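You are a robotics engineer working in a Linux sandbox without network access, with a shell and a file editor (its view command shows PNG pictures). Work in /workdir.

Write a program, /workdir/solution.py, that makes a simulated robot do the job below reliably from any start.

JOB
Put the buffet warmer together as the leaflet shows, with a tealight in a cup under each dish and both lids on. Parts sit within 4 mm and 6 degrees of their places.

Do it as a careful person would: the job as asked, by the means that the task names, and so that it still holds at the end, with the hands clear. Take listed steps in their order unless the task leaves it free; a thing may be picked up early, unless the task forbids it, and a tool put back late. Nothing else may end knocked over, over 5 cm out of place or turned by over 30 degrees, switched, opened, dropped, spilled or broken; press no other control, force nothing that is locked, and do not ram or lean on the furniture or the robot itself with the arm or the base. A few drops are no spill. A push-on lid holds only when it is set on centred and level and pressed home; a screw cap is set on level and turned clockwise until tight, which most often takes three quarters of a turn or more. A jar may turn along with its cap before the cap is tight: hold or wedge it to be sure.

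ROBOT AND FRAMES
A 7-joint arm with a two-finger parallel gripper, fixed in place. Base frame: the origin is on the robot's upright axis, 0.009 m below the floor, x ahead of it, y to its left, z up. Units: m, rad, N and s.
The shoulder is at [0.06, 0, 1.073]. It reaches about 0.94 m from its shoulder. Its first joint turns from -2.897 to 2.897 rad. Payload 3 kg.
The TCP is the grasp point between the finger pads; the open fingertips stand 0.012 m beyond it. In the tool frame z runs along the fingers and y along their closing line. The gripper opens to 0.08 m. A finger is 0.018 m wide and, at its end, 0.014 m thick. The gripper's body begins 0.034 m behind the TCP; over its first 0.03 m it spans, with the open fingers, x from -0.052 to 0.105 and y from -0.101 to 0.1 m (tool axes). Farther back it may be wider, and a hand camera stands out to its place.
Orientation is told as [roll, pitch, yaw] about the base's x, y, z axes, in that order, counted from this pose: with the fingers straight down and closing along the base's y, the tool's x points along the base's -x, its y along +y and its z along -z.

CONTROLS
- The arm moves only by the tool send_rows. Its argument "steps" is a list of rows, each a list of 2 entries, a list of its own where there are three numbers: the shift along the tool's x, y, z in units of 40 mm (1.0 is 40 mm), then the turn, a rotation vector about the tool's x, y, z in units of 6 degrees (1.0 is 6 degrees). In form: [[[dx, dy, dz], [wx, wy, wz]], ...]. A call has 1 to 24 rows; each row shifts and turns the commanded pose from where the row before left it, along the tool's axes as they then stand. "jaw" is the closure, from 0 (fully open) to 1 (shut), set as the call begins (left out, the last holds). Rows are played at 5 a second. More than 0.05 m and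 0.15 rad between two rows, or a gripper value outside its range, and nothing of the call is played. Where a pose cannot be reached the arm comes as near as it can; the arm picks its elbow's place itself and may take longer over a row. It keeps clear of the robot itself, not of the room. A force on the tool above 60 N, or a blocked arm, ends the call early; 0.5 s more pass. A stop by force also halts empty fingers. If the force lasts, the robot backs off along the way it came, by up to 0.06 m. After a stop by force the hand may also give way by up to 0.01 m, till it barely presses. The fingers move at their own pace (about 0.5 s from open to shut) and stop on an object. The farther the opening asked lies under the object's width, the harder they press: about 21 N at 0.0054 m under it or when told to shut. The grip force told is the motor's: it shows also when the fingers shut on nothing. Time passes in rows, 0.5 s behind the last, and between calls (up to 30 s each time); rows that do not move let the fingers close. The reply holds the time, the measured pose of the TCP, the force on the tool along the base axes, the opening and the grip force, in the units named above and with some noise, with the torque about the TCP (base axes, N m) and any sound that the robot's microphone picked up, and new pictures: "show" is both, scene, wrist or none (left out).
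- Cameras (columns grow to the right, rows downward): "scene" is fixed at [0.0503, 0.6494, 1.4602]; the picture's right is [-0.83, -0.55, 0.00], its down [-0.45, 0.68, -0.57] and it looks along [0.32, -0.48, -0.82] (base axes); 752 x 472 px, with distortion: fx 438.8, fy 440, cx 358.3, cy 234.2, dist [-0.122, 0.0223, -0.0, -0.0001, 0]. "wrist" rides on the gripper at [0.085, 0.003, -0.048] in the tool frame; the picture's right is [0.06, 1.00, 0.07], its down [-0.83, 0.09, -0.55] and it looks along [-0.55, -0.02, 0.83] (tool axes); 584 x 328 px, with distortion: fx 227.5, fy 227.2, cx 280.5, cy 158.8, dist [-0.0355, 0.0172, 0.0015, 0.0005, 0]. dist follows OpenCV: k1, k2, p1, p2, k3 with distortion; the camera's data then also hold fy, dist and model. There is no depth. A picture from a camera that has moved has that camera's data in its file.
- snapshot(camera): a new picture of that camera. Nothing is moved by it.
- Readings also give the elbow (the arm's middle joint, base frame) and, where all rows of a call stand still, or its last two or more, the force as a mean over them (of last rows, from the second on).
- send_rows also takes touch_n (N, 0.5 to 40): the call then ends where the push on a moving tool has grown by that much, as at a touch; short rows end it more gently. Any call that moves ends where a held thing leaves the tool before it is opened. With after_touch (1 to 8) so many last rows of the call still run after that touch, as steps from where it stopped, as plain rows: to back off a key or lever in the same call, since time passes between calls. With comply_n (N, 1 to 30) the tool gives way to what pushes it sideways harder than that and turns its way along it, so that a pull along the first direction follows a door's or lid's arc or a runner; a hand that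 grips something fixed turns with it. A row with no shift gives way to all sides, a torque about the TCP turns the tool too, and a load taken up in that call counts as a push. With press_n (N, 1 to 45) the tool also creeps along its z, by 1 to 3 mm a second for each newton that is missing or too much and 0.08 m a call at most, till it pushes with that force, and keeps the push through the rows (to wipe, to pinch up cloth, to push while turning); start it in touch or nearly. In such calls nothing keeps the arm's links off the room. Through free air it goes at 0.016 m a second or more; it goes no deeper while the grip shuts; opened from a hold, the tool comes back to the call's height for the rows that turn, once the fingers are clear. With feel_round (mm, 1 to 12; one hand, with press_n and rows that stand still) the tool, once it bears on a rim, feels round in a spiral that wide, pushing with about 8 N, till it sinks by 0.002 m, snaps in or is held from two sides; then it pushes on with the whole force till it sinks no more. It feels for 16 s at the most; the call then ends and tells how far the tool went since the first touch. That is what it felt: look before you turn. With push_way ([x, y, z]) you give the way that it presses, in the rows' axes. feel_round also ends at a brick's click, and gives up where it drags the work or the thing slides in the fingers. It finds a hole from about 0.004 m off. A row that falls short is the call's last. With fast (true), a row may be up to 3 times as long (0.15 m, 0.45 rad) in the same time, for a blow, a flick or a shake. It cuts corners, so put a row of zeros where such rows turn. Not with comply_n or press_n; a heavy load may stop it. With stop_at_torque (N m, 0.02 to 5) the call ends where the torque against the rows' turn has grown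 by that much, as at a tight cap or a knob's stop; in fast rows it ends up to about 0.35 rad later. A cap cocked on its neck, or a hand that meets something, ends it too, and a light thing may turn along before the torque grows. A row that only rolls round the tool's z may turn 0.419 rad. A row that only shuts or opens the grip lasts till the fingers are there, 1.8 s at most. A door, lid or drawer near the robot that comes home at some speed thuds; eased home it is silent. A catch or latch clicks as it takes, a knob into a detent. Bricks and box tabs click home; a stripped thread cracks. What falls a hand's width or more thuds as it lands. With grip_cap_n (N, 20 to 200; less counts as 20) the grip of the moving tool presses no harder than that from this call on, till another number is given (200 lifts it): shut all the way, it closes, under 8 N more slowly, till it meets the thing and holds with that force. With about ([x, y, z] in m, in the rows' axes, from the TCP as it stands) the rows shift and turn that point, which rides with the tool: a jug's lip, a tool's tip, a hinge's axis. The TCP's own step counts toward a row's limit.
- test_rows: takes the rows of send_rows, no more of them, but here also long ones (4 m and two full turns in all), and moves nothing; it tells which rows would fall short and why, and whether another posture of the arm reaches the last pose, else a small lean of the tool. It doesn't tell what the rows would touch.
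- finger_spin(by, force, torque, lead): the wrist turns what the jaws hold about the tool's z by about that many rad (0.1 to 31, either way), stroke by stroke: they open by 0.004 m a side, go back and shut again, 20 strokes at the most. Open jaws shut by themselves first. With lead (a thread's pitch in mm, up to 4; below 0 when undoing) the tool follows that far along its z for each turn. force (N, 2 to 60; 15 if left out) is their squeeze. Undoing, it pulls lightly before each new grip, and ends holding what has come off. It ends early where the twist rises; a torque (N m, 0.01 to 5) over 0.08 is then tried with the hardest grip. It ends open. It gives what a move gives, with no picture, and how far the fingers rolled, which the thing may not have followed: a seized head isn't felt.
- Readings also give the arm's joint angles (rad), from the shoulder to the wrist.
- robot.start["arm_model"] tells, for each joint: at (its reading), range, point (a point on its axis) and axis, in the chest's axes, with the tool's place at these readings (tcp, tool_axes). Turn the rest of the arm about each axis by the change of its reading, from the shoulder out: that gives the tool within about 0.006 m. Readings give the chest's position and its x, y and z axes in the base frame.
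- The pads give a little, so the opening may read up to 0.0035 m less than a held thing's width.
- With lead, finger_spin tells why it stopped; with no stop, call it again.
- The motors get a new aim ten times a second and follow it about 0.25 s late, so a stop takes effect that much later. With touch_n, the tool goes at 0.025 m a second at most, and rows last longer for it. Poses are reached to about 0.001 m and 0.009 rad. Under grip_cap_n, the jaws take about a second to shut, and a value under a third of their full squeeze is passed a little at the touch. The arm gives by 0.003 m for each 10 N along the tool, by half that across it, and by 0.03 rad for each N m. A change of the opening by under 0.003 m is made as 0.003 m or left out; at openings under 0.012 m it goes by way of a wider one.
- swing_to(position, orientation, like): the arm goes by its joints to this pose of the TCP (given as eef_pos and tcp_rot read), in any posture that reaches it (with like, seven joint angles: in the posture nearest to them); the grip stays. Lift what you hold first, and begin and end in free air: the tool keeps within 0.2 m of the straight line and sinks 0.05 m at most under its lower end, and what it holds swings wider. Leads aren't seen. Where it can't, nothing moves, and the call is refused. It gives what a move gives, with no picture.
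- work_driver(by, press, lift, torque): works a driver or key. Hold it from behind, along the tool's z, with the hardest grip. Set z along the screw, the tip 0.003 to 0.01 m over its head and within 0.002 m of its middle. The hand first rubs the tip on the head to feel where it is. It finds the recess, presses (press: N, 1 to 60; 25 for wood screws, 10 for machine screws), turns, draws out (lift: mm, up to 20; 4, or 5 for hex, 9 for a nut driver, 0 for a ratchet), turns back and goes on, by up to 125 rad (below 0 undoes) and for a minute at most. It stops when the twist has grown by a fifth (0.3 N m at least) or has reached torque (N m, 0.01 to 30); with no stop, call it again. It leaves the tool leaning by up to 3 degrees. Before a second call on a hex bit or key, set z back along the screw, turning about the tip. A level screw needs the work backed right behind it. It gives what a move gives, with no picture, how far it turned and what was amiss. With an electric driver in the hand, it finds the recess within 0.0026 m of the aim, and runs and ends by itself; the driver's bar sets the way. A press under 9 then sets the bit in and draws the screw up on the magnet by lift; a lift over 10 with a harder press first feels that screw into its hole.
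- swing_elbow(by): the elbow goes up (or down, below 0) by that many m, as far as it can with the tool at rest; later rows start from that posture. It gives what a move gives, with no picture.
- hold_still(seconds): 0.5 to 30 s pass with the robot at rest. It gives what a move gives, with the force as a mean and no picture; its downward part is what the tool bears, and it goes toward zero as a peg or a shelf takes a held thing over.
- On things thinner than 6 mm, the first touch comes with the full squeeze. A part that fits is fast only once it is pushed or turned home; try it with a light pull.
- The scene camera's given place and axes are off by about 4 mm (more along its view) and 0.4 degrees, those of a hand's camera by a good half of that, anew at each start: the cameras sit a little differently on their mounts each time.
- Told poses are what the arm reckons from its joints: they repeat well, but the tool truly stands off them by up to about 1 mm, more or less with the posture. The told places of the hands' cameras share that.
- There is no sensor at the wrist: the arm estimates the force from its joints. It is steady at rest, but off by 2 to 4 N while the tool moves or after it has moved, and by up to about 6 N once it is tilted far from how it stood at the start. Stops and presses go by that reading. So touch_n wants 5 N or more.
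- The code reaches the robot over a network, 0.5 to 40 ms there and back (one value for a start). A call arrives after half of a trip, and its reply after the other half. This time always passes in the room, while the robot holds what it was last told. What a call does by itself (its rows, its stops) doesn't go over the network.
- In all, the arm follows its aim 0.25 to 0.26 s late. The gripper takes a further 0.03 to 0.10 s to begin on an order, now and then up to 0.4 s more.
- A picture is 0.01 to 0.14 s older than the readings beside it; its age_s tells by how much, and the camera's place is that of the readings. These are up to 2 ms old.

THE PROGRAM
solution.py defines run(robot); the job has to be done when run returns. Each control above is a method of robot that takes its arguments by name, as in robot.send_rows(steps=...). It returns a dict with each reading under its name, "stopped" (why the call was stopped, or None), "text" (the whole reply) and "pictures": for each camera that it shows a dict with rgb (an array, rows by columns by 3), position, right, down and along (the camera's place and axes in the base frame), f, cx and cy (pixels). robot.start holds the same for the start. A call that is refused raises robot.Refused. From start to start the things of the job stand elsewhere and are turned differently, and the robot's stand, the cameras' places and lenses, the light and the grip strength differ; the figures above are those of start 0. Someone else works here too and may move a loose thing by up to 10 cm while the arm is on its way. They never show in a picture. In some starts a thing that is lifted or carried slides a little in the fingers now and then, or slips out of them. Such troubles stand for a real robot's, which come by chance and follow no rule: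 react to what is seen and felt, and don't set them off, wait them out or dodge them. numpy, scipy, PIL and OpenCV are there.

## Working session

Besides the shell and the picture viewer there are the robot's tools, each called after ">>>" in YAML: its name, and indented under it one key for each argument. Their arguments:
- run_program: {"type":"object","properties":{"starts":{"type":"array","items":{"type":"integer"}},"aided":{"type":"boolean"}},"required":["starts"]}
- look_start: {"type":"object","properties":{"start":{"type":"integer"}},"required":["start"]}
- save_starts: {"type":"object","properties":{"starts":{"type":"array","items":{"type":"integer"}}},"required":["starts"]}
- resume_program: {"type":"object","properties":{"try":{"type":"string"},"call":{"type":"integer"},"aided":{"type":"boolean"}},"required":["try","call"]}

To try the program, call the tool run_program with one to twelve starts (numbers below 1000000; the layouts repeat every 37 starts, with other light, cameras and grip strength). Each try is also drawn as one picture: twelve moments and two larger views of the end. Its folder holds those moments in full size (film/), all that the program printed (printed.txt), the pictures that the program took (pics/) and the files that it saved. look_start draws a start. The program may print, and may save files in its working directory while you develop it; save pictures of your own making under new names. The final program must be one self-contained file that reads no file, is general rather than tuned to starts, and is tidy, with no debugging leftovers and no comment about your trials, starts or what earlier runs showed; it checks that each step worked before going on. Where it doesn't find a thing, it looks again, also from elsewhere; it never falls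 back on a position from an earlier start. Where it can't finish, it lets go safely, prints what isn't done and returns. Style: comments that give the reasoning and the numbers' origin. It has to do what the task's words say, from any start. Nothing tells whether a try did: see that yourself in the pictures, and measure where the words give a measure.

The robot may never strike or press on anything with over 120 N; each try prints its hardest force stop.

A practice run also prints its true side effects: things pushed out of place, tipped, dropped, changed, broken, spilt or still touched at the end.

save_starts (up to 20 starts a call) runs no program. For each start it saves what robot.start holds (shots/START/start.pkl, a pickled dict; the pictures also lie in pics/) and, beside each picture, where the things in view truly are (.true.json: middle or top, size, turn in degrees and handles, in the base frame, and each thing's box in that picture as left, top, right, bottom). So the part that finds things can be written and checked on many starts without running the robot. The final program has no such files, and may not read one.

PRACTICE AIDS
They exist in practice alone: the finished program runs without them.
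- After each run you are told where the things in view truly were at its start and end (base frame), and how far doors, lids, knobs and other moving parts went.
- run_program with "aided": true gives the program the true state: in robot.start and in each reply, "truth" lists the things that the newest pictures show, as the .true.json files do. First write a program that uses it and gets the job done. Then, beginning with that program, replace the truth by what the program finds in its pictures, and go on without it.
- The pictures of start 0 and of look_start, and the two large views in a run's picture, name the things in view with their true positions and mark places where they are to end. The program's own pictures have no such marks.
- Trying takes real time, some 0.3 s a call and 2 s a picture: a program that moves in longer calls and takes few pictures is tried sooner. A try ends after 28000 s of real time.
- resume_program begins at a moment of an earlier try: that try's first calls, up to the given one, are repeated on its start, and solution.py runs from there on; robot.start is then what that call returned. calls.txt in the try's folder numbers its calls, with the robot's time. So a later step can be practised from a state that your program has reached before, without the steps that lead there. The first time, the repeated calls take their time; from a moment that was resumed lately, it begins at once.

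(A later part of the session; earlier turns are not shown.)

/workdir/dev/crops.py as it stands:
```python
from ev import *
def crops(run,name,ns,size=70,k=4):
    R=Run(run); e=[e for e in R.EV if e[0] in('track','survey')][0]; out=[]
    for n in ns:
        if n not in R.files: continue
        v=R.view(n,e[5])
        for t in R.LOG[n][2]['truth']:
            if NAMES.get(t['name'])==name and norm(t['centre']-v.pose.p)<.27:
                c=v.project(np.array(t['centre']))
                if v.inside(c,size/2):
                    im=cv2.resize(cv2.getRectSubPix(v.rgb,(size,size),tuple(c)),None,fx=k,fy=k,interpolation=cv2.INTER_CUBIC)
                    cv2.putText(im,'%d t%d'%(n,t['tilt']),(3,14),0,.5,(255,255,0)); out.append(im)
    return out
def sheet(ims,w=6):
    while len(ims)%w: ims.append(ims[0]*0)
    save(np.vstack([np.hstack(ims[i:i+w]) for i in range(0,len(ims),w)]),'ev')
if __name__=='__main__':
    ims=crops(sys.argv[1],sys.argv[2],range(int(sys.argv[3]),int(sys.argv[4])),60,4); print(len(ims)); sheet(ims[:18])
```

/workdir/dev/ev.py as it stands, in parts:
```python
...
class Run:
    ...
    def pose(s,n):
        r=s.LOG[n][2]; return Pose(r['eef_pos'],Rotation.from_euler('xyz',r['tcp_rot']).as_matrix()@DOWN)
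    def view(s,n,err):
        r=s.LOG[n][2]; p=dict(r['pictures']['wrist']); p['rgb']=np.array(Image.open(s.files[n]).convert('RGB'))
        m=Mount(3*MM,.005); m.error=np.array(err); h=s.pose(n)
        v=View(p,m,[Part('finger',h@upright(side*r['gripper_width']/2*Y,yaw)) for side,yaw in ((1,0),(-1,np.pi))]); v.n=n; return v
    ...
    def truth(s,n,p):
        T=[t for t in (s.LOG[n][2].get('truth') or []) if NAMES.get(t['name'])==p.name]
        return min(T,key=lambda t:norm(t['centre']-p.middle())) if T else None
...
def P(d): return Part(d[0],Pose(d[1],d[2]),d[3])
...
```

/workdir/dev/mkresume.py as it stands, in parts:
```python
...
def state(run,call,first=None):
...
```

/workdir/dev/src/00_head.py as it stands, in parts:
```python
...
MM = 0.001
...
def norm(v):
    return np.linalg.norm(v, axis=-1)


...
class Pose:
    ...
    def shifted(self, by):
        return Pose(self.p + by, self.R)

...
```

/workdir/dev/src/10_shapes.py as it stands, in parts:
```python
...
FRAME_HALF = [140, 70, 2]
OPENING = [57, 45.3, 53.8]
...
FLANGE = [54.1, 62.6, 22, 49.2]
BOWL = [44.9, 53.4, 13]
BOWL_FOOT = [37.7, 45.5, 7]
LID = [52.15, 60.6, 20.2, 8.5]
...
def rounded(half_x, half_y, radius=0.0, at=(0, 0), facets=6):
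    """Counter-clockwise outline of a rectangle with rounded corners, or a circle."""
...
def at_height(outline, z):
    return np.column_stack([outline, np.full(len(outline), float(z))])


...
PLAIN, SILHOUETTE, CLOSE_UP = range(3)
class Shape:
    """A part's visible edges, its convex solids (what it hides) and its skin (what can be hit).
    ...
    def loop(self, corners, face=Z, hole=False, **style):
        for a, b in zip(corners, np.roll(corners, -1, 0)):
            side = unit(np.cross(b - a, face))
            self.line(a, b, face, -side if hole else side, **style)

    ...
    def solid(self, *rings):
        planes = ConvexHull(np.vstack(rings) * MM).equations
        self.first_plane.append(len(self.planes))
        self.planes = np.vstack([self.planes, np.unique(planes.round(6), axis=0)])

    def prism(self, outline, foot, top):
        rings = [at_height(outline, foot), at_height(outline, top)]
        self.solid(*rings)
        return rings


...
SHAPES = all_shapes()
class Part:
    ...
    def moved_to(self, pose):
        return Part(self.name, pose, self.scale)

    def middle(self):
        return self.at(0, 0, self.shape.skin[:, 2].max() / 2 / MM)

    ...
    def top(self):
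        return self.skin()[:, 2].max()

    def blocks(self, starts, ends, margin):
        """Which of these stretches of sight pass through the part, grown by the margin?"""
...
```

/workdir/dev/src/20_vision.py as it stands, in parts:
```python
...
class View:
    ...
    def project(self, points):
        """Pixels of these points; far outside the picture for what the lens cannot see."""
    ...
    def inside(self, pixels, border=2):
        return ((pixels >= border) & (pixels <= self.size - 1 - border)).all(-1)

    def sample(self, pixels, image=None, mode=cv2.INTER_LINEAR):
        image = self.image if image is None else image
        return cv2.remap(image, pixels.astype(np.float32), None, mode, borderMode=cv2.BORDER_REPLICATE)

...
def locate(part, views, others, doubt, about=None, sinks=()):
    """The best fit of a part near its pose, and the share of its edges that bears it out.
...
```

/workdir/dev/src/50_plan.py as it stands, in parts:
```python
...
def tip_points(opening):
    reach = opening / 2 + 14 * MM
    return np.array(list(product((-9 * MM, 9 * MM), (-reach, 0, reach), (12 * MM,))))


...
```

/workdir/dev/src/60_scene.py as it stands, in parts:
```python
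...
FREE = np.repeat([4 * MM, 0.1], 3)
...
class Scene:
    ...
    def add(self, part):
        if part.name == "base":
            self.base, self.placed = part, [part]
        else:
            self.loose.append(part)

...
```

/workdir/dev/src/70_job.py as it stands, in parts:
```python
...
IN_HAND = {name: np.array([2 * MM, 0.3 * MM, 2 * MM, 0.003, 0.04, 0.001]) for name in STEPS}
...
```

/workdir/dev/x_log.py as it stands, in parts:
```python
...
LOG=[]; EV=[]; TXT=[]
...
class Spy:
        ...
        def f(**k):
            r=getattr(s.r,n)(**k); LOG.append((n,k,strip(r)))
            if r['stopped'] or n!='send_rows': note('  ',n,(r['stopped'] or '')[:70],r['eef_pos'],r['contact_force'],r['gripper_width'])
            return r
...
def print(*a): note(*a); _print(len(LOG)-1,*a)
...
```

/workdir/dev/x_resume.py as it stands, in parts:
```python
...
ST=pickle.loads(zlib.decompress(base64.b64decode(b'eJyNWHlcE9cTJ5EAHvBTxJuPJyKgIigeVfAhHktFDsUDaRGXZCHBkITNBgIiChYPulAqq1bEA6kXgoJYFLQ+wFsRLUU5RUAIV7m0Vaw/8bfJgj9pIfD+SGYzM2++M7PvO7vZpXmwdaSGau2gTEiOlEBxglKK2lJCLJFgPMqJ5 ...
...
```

```bash
cd /workdir/dev; sed -n '/^368 PICK/,/^429/p' ../runs/014_start12/notes.txt | grep  "held\|in hand" | cut -c1-200; for r in ../runs/01[24]*; do echo -n "$(basename $r): "; awk '/PICK/{n=$3} /down False/{printf "%s ", n}' $r/notes.txt; echo; done; python3 ev.py 014_start12:hand:381 014_start12:hand:402 014_start12:hand:352 014_start12:hand:422
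```

```text
375   held 0.0129 47.8 [ 1.014  0.937  0.25   1.326 -0.346  0.96  -0.946]
377   in hand dish 0.89 [0.5, 0.8, -1.4] [ 1.5 -1.3  0. ] foot [-0.7, -0.6, -2.7] 0.0125 err [0.6, 0.0, 3.4] tilt 1.1/3 before err [0.9, -0.3, 0.7] tilt 2.0/3
381   in hand dish 0.84 [0.0, 0.1, 0.9] [ 0.3  0.5 -0. ] foot [0.5, -0.2, 0.7] 0.0125 err [-0.1, -1.4, 2.5] tilt 4.7/7 before err [0.2, -1.2, 3.2] tilt 5.0/7
391   in hand dish 0.85 [0.6, 0.1, -0.6] [-0.2 -0.1 -0. ] foot [0.6, 0.3, -0.4] 0.0125 err [-0.0, -0.8, 3.1] tilt 4.6/7 before err [0.5, -0.6, 2.6] tilt 4.4/7
402   in hand dish 0.85 [0.5, 0.0, -1.3] [-0.9 -0.7 -0. ] foot [-0.2, 0.8, -0.6] 0.0125 err [-1.1, -1.3, 3.9] tilt 5.5/7 before err [-0.8, -1.6, 3.2] tilt 4.6/7
411   in hand dish 0.85 [0.6, 0.3, -0.8] [-0.5  0.  -0. ] foot [0.6, 0.7, -0.4] 0.0125 err [-1.7, -1.0, 4.3] tilt 6.2/7 before err [-1.0, -1.1, 3.8] tilt 5.7/7
416   in hand dish 0.85 [-0.2, 0.2, -0.0] [ 0.  -0.2 -0. ] foot [-0.4, 0.1, -0.1] 0.0125 err [-1.6, -1.2, 4.3] tilt 6.4/7 before err [-1.8, -1.5, 4.3] tilt 6.4/7
422   in hand dish 0.87 [0.4, -0.5, -1.1] [-0.8  0.4  0. ] foot [0.8, 0.3, -0.4] 0.0125 err [-2.1, -1.0, 4.7] tilt 7.0/7 before err [-1.6, -0.6, 4.3] tilt 6.2/7
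012_start10: lid 
012_start16: frame frame 
012_start17: 
012_start19: 
012_start2: 
012_start4: 
012_start5: 
012_start8: 
014_start1: frame frame frame frame frame frame frame frame frame frame frame frame 
014_start11: 
014_start12: dish dish dish dish dish 
014_start13: 
014_start18: 
014_start19: 
014_start3: 
014_start4: lid 
014_start6: 
014_start7: panel 
014_start8: 
014_start9: 
```

View /workdir/view/ev.png

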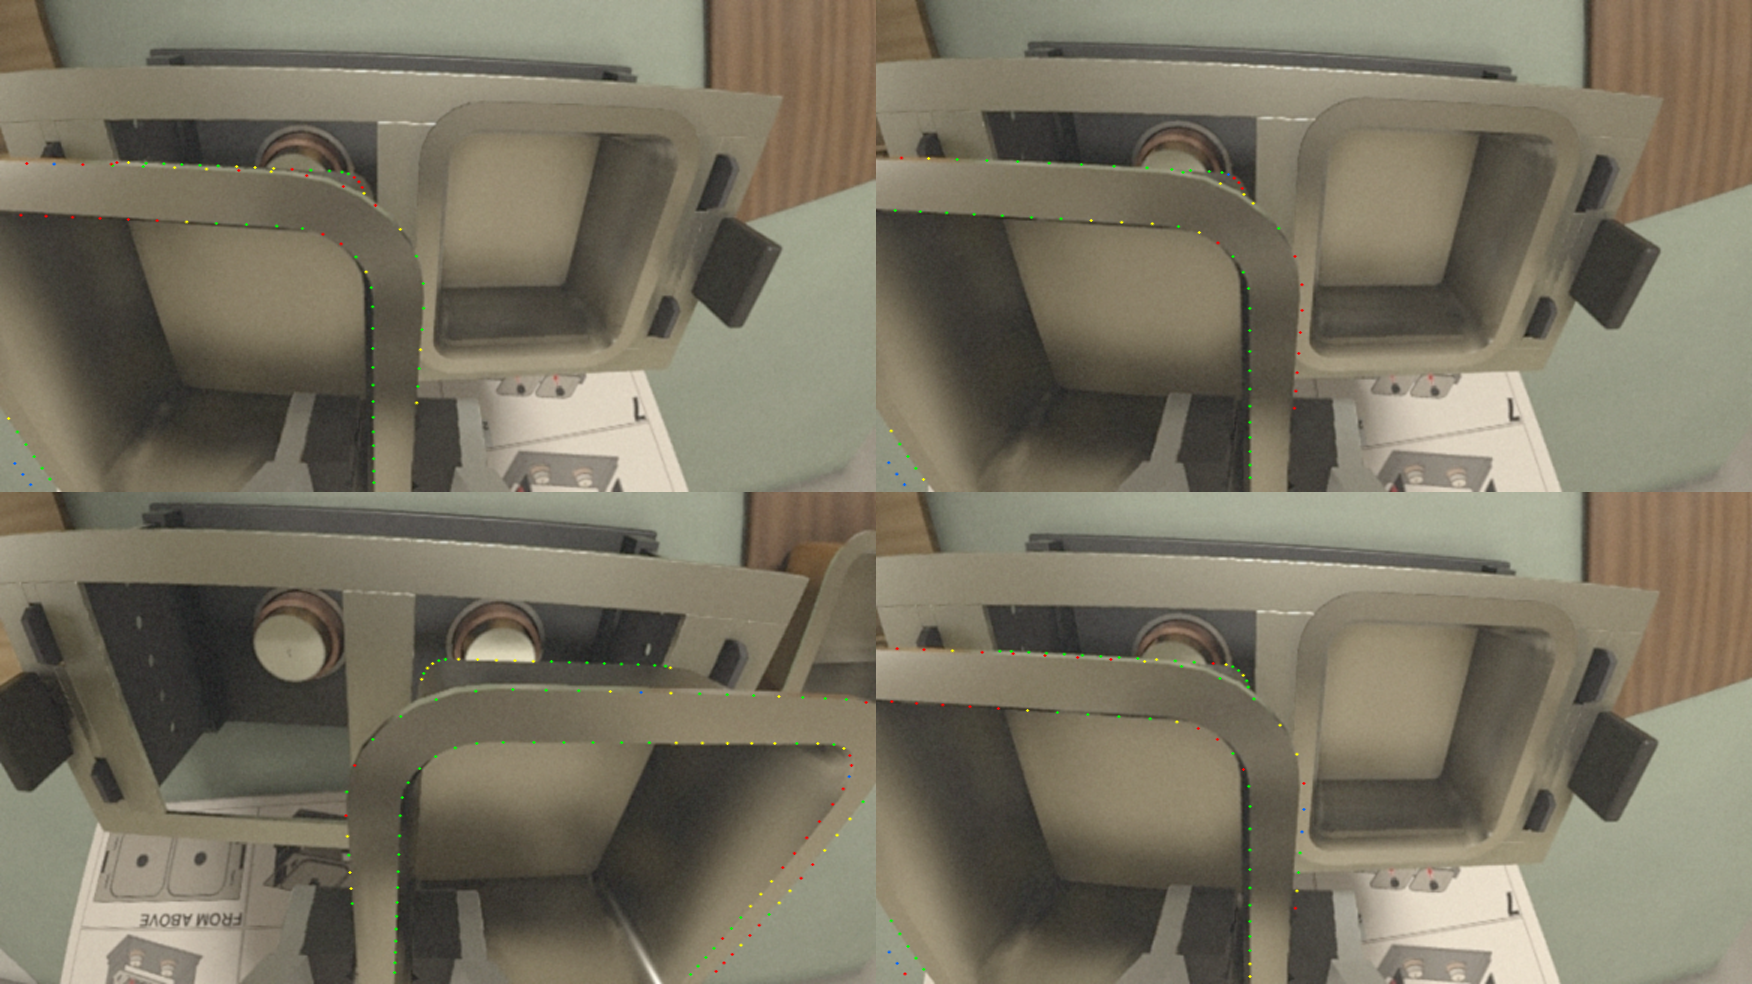

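```bash
cd /workdir/dev; for r in ../runs/01[24]*; do grep "in hand dish" $r/notes.txt | head -4 | sed -E "s/ *([0-9]+) +in hand dish (\S+) .* foot .*\] (0\.\S+) err (.*) tilt (.*) before err (.*) tilt (.*)/$(basename $r | cut -c10-) \1 \2 \4 \5 was \6 \7/" | paste - - ; done | tr -d ',' | cut -c1-170
```

```text
10 313 0.84 [-2.6 1.3 0.5] 4.6/4 was [-0.9 1.6 2.4] 2.1/4	10 317 0.81 [-0.5 2.3 -0.1] 5.0/5 was [-0.5 1.9 -0.0] 4.8/5
10 347 0.86 [-2.9 0.1 1.0] 2.9/3 was [-2.7 -0.1 -0.6] 2.2/3	10 351 0.86 [-1.1 2.6 0.7] 6.1/6 was [-1.0 2.9 0.9] 5.5/6
16 301 0.77 [1.1 0.0 -0.3] 3.2/3 was [1.8 0.0 1.0] 2.2/3	16 305 0.73 [0.9 -0.7 0.3] 4.1/4 was [0.7 -0.0 -0.1] 3.9/4
16 329 0.91 [-0.4 1.0 0.7] 3.1/2 was [0.9 0.6 0.9] 1.5/2	16 333 0.89 [-1.1 0.3 0.8] 3.7/4 was [-1.0 0.7 0.7] 3.4/4
17 347 0.78 [-1.0 1.1 1.0] 1.3/1 was [-0.6 0.4 -0.4] 2.4/1	17 351 0.77 [-0.2 0.8 0.2] 4.5/4 was [-0.4 0.8 0.8] 4.2/4
17 386 0.78 [0.1 0.3 0.5] 1.0/1 was [-0.7 -0.2 -0.8] 1.9/1	17 390 0.83 [0.4 0.6 0.9] 4.8/5 was [0.1 0.7 1.1] 4.6/5
2 326 0.81 [-1.2 0.1 0.3] 0.4/0 was [-1.3 -0.9 -1.9] 2.6/0	2 330 0.83 [-0.4 0.8 -0.2] 4.3/4 was [-0.1 1.5 0.3] 3.8/4
2 354 0.84 [-1.7 1.1 -0.6] 1.6/1 was [-2.2 0.3 -3.0] 1.8/1	2 358 0.86 [-0.1 0.8 0.2] 4.4/4 was [-0.0 1.0 0.0] 4.0/4
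5 361 0.8 [0.0 -0.8 -0.5] 3.9/4 was [-0.3 0.4 -0.6] 2.0/4	5 365 0.81 [-0.5 -0.0 -1.2] 5.4/5 was [-0.9 -0.4 -0.4] 5.0/5
5 400 0.77 [-0.7 -0.0 -1.0] 2.4/2 was [0.0 -0.2 -0.8] 2.1/2	5 404 0.86 [-0.8 0.6 -0.2] 4.2/4 was [-0.5 0.6 -0.4] 3.8/4
1 498 0.79 [0.7 0.7 1.6] 0.2/0 was [0.5 0.7 -0.9] 2.0/0	1 502 0.75 [0.3 0.7 2.3] 5.3/5 was [0.6 0.0 2.9] 4.5/5
1 536 0.77 [0.2 0.5 1.2] 0.2/0 was [-0.4 0.2 -1.0] 2.3/0	1 541 0.84 [0.7 0.4 2.0] 4.7/5 was [-0.0 -0.2 2.5] 3.8/5
12 348 0.79 [-0.1 0.6 1.0] 3.8/4 was [-0.6 1.1 0.7] 2.0/4	12 352 0.88 [0.5 0.3 0.5] 5.6/6 was [-0.1 0.5 0.6] 5.3/6
12 377 0.89 [0.6 0.0 3.4] 1.1/3 was [0.9 -0.3 0.7] 2.0/3	12 381 0.84 [-0.1 -1.4 2.5] 4.7/7 was [0.2 -1.2 3.2] 5.0/7
13 367 0.76 [0.7 -0.6 -1.2] 1.9/2 was [1.2 -0.7 -1.4] 2.3/2	13 371 0.66 [1.1 -2.5 1.7] 5.5/8 was [1.6 -2.5 3.4] 4.0/8
13 398 0.82 [1.8 -0.5 -1.8] 0.2/0 was [1.9 -1.0 -2.8] 2.1/0	13 402 0.83 [1.1 -0.6 -1.0] 3.3/3 was [1.2 -0.4 -1.1] 2.9/3
18 307 0.8 [-0.8 0.1 -0.3] 0.4/0 was [-1.0 -0.6 -1.9] 2.1/0	18 311 0.83 [-0.6 1.2 0.2] 4.5/4 was [-0.5 1.0 0.4] 4.2/4
18 336 0.74 [-1.7 0.6 -0.4] 1.4/0 was [-1.0 0.2 -1.9] 2.0/0	18 340 0.73 [0.3 1.5 0.1] 4.6/5 was [0.4 1.4 0.1] 4.6/5
19 380 0.82 [0.9 0.4 0.2] 3.1/3 was [0.8 -0.5 0.7] 2.0/3	19 384 0.82 [-0.1 0.5 -0.0] 5.6/6 was [-0.2 -0.1 0.8] 5.1/6
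19 415 0.81 [0.5 -0.2 -0.1] 3.3/3 was [-0.1 0.2 0.1] 2.6/3	19 419 0.83 [-0.2 0.5 0.2] 4.1/4 was [-0.1 0.3 0.3] 3.9/4
3 350 0.78 [0.4 0.1 0.1] 3.6/4 was [1.5 1.0 0.8] 1.8/4	3 355 0.81 [0.3 0.6 0.5] 5.4/5 was [0.1 0.4 0.4] 4.9/5
3 389 0.86 [0.4 -1.3 3.5] 2.6/4 was [2.0 -0.9 0.3] 2.2/4	3 394 0.89 [0.1 0.2 -0.3] 7.5/8 was [1.1 1.1 3.6] 5.9/8
4 324 0.77 [-1.3 0.7 -0.3] 3.6/4 was [-2.3 0.8 0.6] 2.0/4	4 328 0.79 [-1.0 1.1 -0.5] 4.9/5 was [-1.0 0.8 -0.3] 4.7/5
4 357 0.74 [-1.6 -0.3 -0.1] 1.9/2 was [-1.0 0.2 -0.6] 1.6/2	4 361 0.77 [-0.4 1.8 -0.3] 4.9/5 was [-0.6 1.2 0.0] 4.6/5
6 329 0.86 [0.6 -0.1 -2.1] 0.6/0 was [-0.0 -0.5 -3.7] 2.1/0	6 333 0.83 [0.2 -0.2 -1.5] 4.6/4 was [0.0 0.3 -1.1] 4.2/4
6 364 0.81 [-1.3 -0.3 -1.4] 0.6/0 was [-1.0 -0.4 -2.7] 2.2/0	6 368 0.85 [-0.4 0.1 -0.8] 4.5/4 was [-0.2 -0.5 -0.1] 4.1/4
7 282 0.77 [0.8 -0.4 0.7] 2.6/3 was [1.1 0.2 0.8] 2.1/3	7 286 0.85 [0.7 0.5 0.4] 4.4/5 was [0.2 -0.6 1.0] 4.1/5
7 311 0.83 [0.4 0.2 1.1] 3.3/3 was [0.1 0.9 0.4] 2.2/3	7 315 0.87 [-0.2 0.3 0.3] 5.1/5 was [-0.3 0.5 0.4] 5.0/5
8 295 0.76 [-0.1 0.3 0.1] 1.8/2 was [0.1 0.5 -0.3] 2.2/2	8 299 0.82 [0.3 0.2 0.8] 4.2/4 was [0.0 0.1 1.0] 4.2/4
8 332 0.81 [-0.7 0.2 0.2] 2.5/3 was [-0.4 -0.1 0.9] 1.8/3	8 336 0.82 [0.4 0.6 0.9] 4.6/4 was [0.2 1.2 1.0] 4.2/4
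9 374 0.8 [-0.3 0.8 0.4] 1.4/1 was [-0.2 -0.2 -1.2] 2.5/1	9 378 0.87 [-0.0 1.2 -0.4] 4.5/4 was [-0.2 1.1 -0.1] 4.1/4
9 407 0.9 [-0.6 0.4 0.3] 1.1/1 was [-0.1 0.2 -1.3] 2.0/1	9 412 0.94 [-0.4 0.3 0.4] 4.8/5 was [-0.5 0.1 0.6] 4.5/5
```

```bash
cd /workdir/dev; cat > t20.py <<'E'
from ev import *
D=[]
for run in sorted(glob.glob('../runs/01[24]_*')):
    R=Run(os.path.basename(run)); last=0
    for e in R.EV:
        if e[0]=='hand' and e[2][0]=='dish':
            n=e[1][0]
            if n-last>15: D.append((run[-7:],n,e,R.view(n,e[5]),R.pose(n),R.truth(n,P(e[2]))))
            last=n
def test(label):
    E=[]
    for run,n,e,v,h,t in D:
        p=P(e[2]); depth=p.top()-(h@tip_points(0))[:,2].min()
        p.pose,sh=locate(p,[v],[P(d) for d in e[4]],IN_HAND['dish'],h,np.arange(3*MM,depth,1.5*MM))
        E.append([*((p.middle()-t['centre'])*1000),np.degrees(p.pose.tilt)-t['tilt'],sh])
    E=np.array(E); print(label,E.mean(0).round(2),E.std(0).round(2),np.sort(np.abs(E[:,2]))[-4:].round(1),np.sort(np.abs(E[:,3]))[-4:].round(1),flush=True)
def mk(th=0,inner=False,facets=6):
    shape=Shape('dish',np.pi); top=FLANGE[3]
    lo,hi=shape.prism(rounded(*FLANGE[:3],facets=facets),top-(th or 1),top); shape.loop(hi)
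    if th: shape.loop(lo[::-1],face=-Z,kind=SILHOUETTE)
    foot,mouth=at_height(rounded(*BOWL_FOOT),0),at_height(rounded(*BOWL),top)
    shape.loop(mouth,hole=True); shape.solid(foot,mouth); shape.loop(foot[::-1],face=-Z,kind=SILHOUETTE); SHAPES['dish']=shape
if __name__=='__main__':
  for th in (0,1.5,2.0,2.6): mk(th); test(th)
E
python3 t20.py
```

```text
0 [-0.3   0.2   0.24  0.08  0.81] [1.08 0.57 1.18 0.6  0.04] [1.8 2.1 3.4 3.5] [1.1 1.4 1.4 1.9]
1.5 [-0.28  0.21  0.15  0.08  0.81] [1.07 0.49 1.01 0.55 0.03] [1.6 1.7 2.1 3.3] [0.6 0.6 1.5 2. ]
2.0 [-0.29  0.22  0.01  0.11  0.81] [1.13 0.54 0.84 0.42 0.03] [1.4 1.7 1.7 2.1] [0.6 0.6 0.7 1.4]
2.6 [-0.29  0.21  0.02  0.09  0.8 ] [1.16 0.56 0.88 0.42 0.03] [1.5 1.7 1.8 2.1] [0.6 0.6 0.8 1.2]
```

```bash
cd /workdir/dev; cat > t21.py <<'E'
# regression: refit recorded events from disturbed starts, with shape variants
from ev import *
import copy
def test(name,variants,runs='../runs/01[24]_*'):
    E={k:[] for k in variants}; rng=np.random.default_rng(0)
    for run in sorted(glob.glob(runs)):
        R=Run(os.path.basename(run)); done=set()
        for e in R.EV:
            if e[0] not in('hand','track') or e[2][0]!=name or (e[0]=='track' and (e[7] or 0)<.55): continue
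            n=e[1][-1]; p=P(e[3]); t=R.truth(n,p); O=[P(d) for d in e[4]]; key=(n,tuple(p.pose.p.round(2)))
            if not t or key in done or norm(t['centre']-p.middle())>.01: continue
            if name=='dish' and any(o.name=='lid' and norm(o.pose.p-p.pose.p)<.05 for o in O): continue
            done.add(key); V=[R.view(m,e[5]) for m in e[1]]
            doubt=IN_HAND[name] if e[0]=='hand' else e[6][0] if e[6] else FREE; about=R.pose(n) if e[0]=='hand' else p.pose
            start=p.pose.shifted(about.R@(rng.uniform(-1,1,3)*np.minimum(doubt[:3],.002)))
            for k,shape in variants.items():
                q=p.moved_to(start); SHAPES[name]=shape; q=q.moved_to(start); q.pose,sh=locate(q,V,O,doubt,about if e[0]=='hand' else None)
                E[k].append([*((q.middle()-t['centre'])*1000),np.degrees(q.pose.tilt)-t['tilt'],sh or 0,e[0]=='hand'])
    for k,v in E.items():
        v=np.array(v)
        for h in (0,1):
            w=v[v[:,5]==h]; print(name,k,h,len(w),w.mean(0)[:5].round(2),w.std(0)[:5].round(2),np.sort(norm(w[:,:3]))[-5:].round(1),np.sort(w[:,4])[:3].round(2),flush=True)
if __name__=='__main__':
    name=sys.argv[1]; a=SHAPES[name]; V={'old':a}
    for th in map(float,sys.argv[2:]):
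        b=V[th]=copy.deepcopy(a)
        if name=='frame':
            b.loop(at_height(rounded(*FRAME_HALF[:2]),2-th)[::-1],face=-Z,kind=SILHOUETTE)
            for end in(-1,1): b.loop(at_height(rounded(*OPENING[1:],at=(end*57,0)),2-th)[::-1],face=-Z,hole=True,kind=SILHOUETTE)
        else:
            d=FLANGE if name=='dish' else LID; b.loop(at_height(rounded(*d[:3]),d[3]-th)[::-1],face=-Z,kind=SILHOUETTE)
    test(name,V)
E
(python3 t21.py lid 1.5 2.5 > /tmp/a.txt & (python3 t21.py dish 2.3; python3 t21.py frame 2) > /tmp/b.txt; wait); cat /tmp/a.txt /tmp/b.txt
```

```text
lid old 0 178 [-0.23  0.04 -0.24  0.28  0.89] [0.77 0.65 0.55 0.22 0.05] [2.3 2.6 2.6 2.8 2.9] [0.67 0.7  0.74]
lid old 1 67 [-0.41  0.22 -0.05  0.09  0.81] [0.82 0.72 0.68 0.71 0.06] [2.2 2.3 2.7 2.7 2.8] [0.51 0.71 0.72]
lid 1.5 0 178 [-0.24  0.1  -0.23  0.34  0.88] [0.78 0.64 0.54 0.66 0.06] [2.4 2.6 2.6 2.7 3. ] [0.58 0.63 0.63]
lid 1.5 1 67 [-0.38  0.2  -0.06  0.05  0.79] [0.82 0.74 0.68 1.05 0.06] [2.1 2.2 2.7 2.7 3. ] [0.42 0.67 0.71]
lid 2.5 0 178 [-0.24  0.09 -0.25  0.32  0.87] [0.78 0.63 0.55 0.66 0.05] [2.3 2.6 2.6 2.8 2.9] [0.67 0.7  0.74]
lid 2.5 1 67 [-0.34  0.29 -0.07  0.05  0.81] [0.78 0.68 0.67 0.8  0.06] [2.1 2.2 2.6 2.7 2.8] [0.43 0.74 0.74]
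dish old 0 218 [-0.2   0.12 -0.13  0.31  0.87] [0.94 0.79 0.73 0.24 0.06] [2.9 3.  3.2 4.4 5. ] [0.6  0.67 0.73]
dish old 1 69 [-0.24  0.22  0.62 -0.03  0.82] [0.87 0.9  1.44 0.77 0.05] [4.1 4.3 4.5 5.  5.2] [0.68 0.73 0.74]
dish 2.3 0 218 [-0.2   0.13 -0.11  0.3   0.86] [0.94 0.79 0.72 0.24 0.06] [2.9 3.  3.2 4.4 5. ] [0.6  0.66 0.68]
dish 2.3 1 69 [-0.14  0.33  0.46 -0.06  0.83] [0.86 0.86 1.26 0.86 0.05] [3.3 3.5 3.5 3.7 4.4] [0.67 0.7  0.73]
frame old 0 228 [-0.33  0.15 -0.01  0.11  0.9 ] [0.79 0.73 0.63 0.07 0.06] [2.4 2.5 2.5 3.6 3.7] [0.67 0.72 0.73]
frame old 1 56 [-0.34  0.3   0.18  0.24  0.9 ] [0.66 0.87 0.83 0.21 0.03] [2.2 2.3 2.3 2.4 3.3] [0.86 0.86 0.86]
frame 2.0 0 228 [-0.33  0.15  0.    0.11  0.88] [0.74 0.72 0.63 0.07 0.07] [2.2 2.3 2.4 2.4 2.4] [0.54 0.68 0.69]
frame 2.0 1 56 [-0.27  0.41  0.07  0.38  0.83] [0.7  0.79 0.99 0.44 0.02] [2.2 2.3 2.4 2.7 3.3] [0.77 0.79 0.79]
```

```bash
cd /workdir/dev; cat > t22.py <<'E'
from mkresume import *
from crops import sheet
ims=[]
for r in sorted(glob.glob('../runs/014*')):
    r=os.path.basename(r); ST=state(r,30); R=Run(r); L=[P(f) for f in ST['fixtures'] if f[0]=='leaflet'][0]
    u,s=np.meshgrid(np.linspace(-210,210,420),np.linspace(1,0,297)); G=L.pose@(np.dstack([u,s*136,s*264])*MM)
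    best=np.zeros(u.shape); im=np.zeros((*u.shape,3),np.uint8)
    for n in sorted(R.files):
        v=R.view(n,ST['error']); px=v.project(G); gy,gx=np.gradient(px[...,0]+1j*px[...,1]); q=np.abs((gx.conj()*gy).imag)*cv2.erode(v.inside(px).astype(np.uint8),np.ones((5,5)))
        g=G[::10,::10].reshape(-1,3); hid=np.any([h.blocks(g,v.pose.p,.006) for h in v.hiders],0).reshape(30,42)
        q*=1-cv2.resize(hid.astype(np.uint8),(420,297))
        if R.LOG[n][2]['gripper_width']<.07: continue
        m=q>best; im[m]=v.sample(px,v.rgb,cv2.INTER_CUBIC)[m]; best=np.maximum(best,q)
    ims.append(cv2.normalize(gam(im,.7),None,0,255,cv2.NORM_MINMAX))
sheet(ims,4)
E
python3 t22.py
```

```text
(no output)
```

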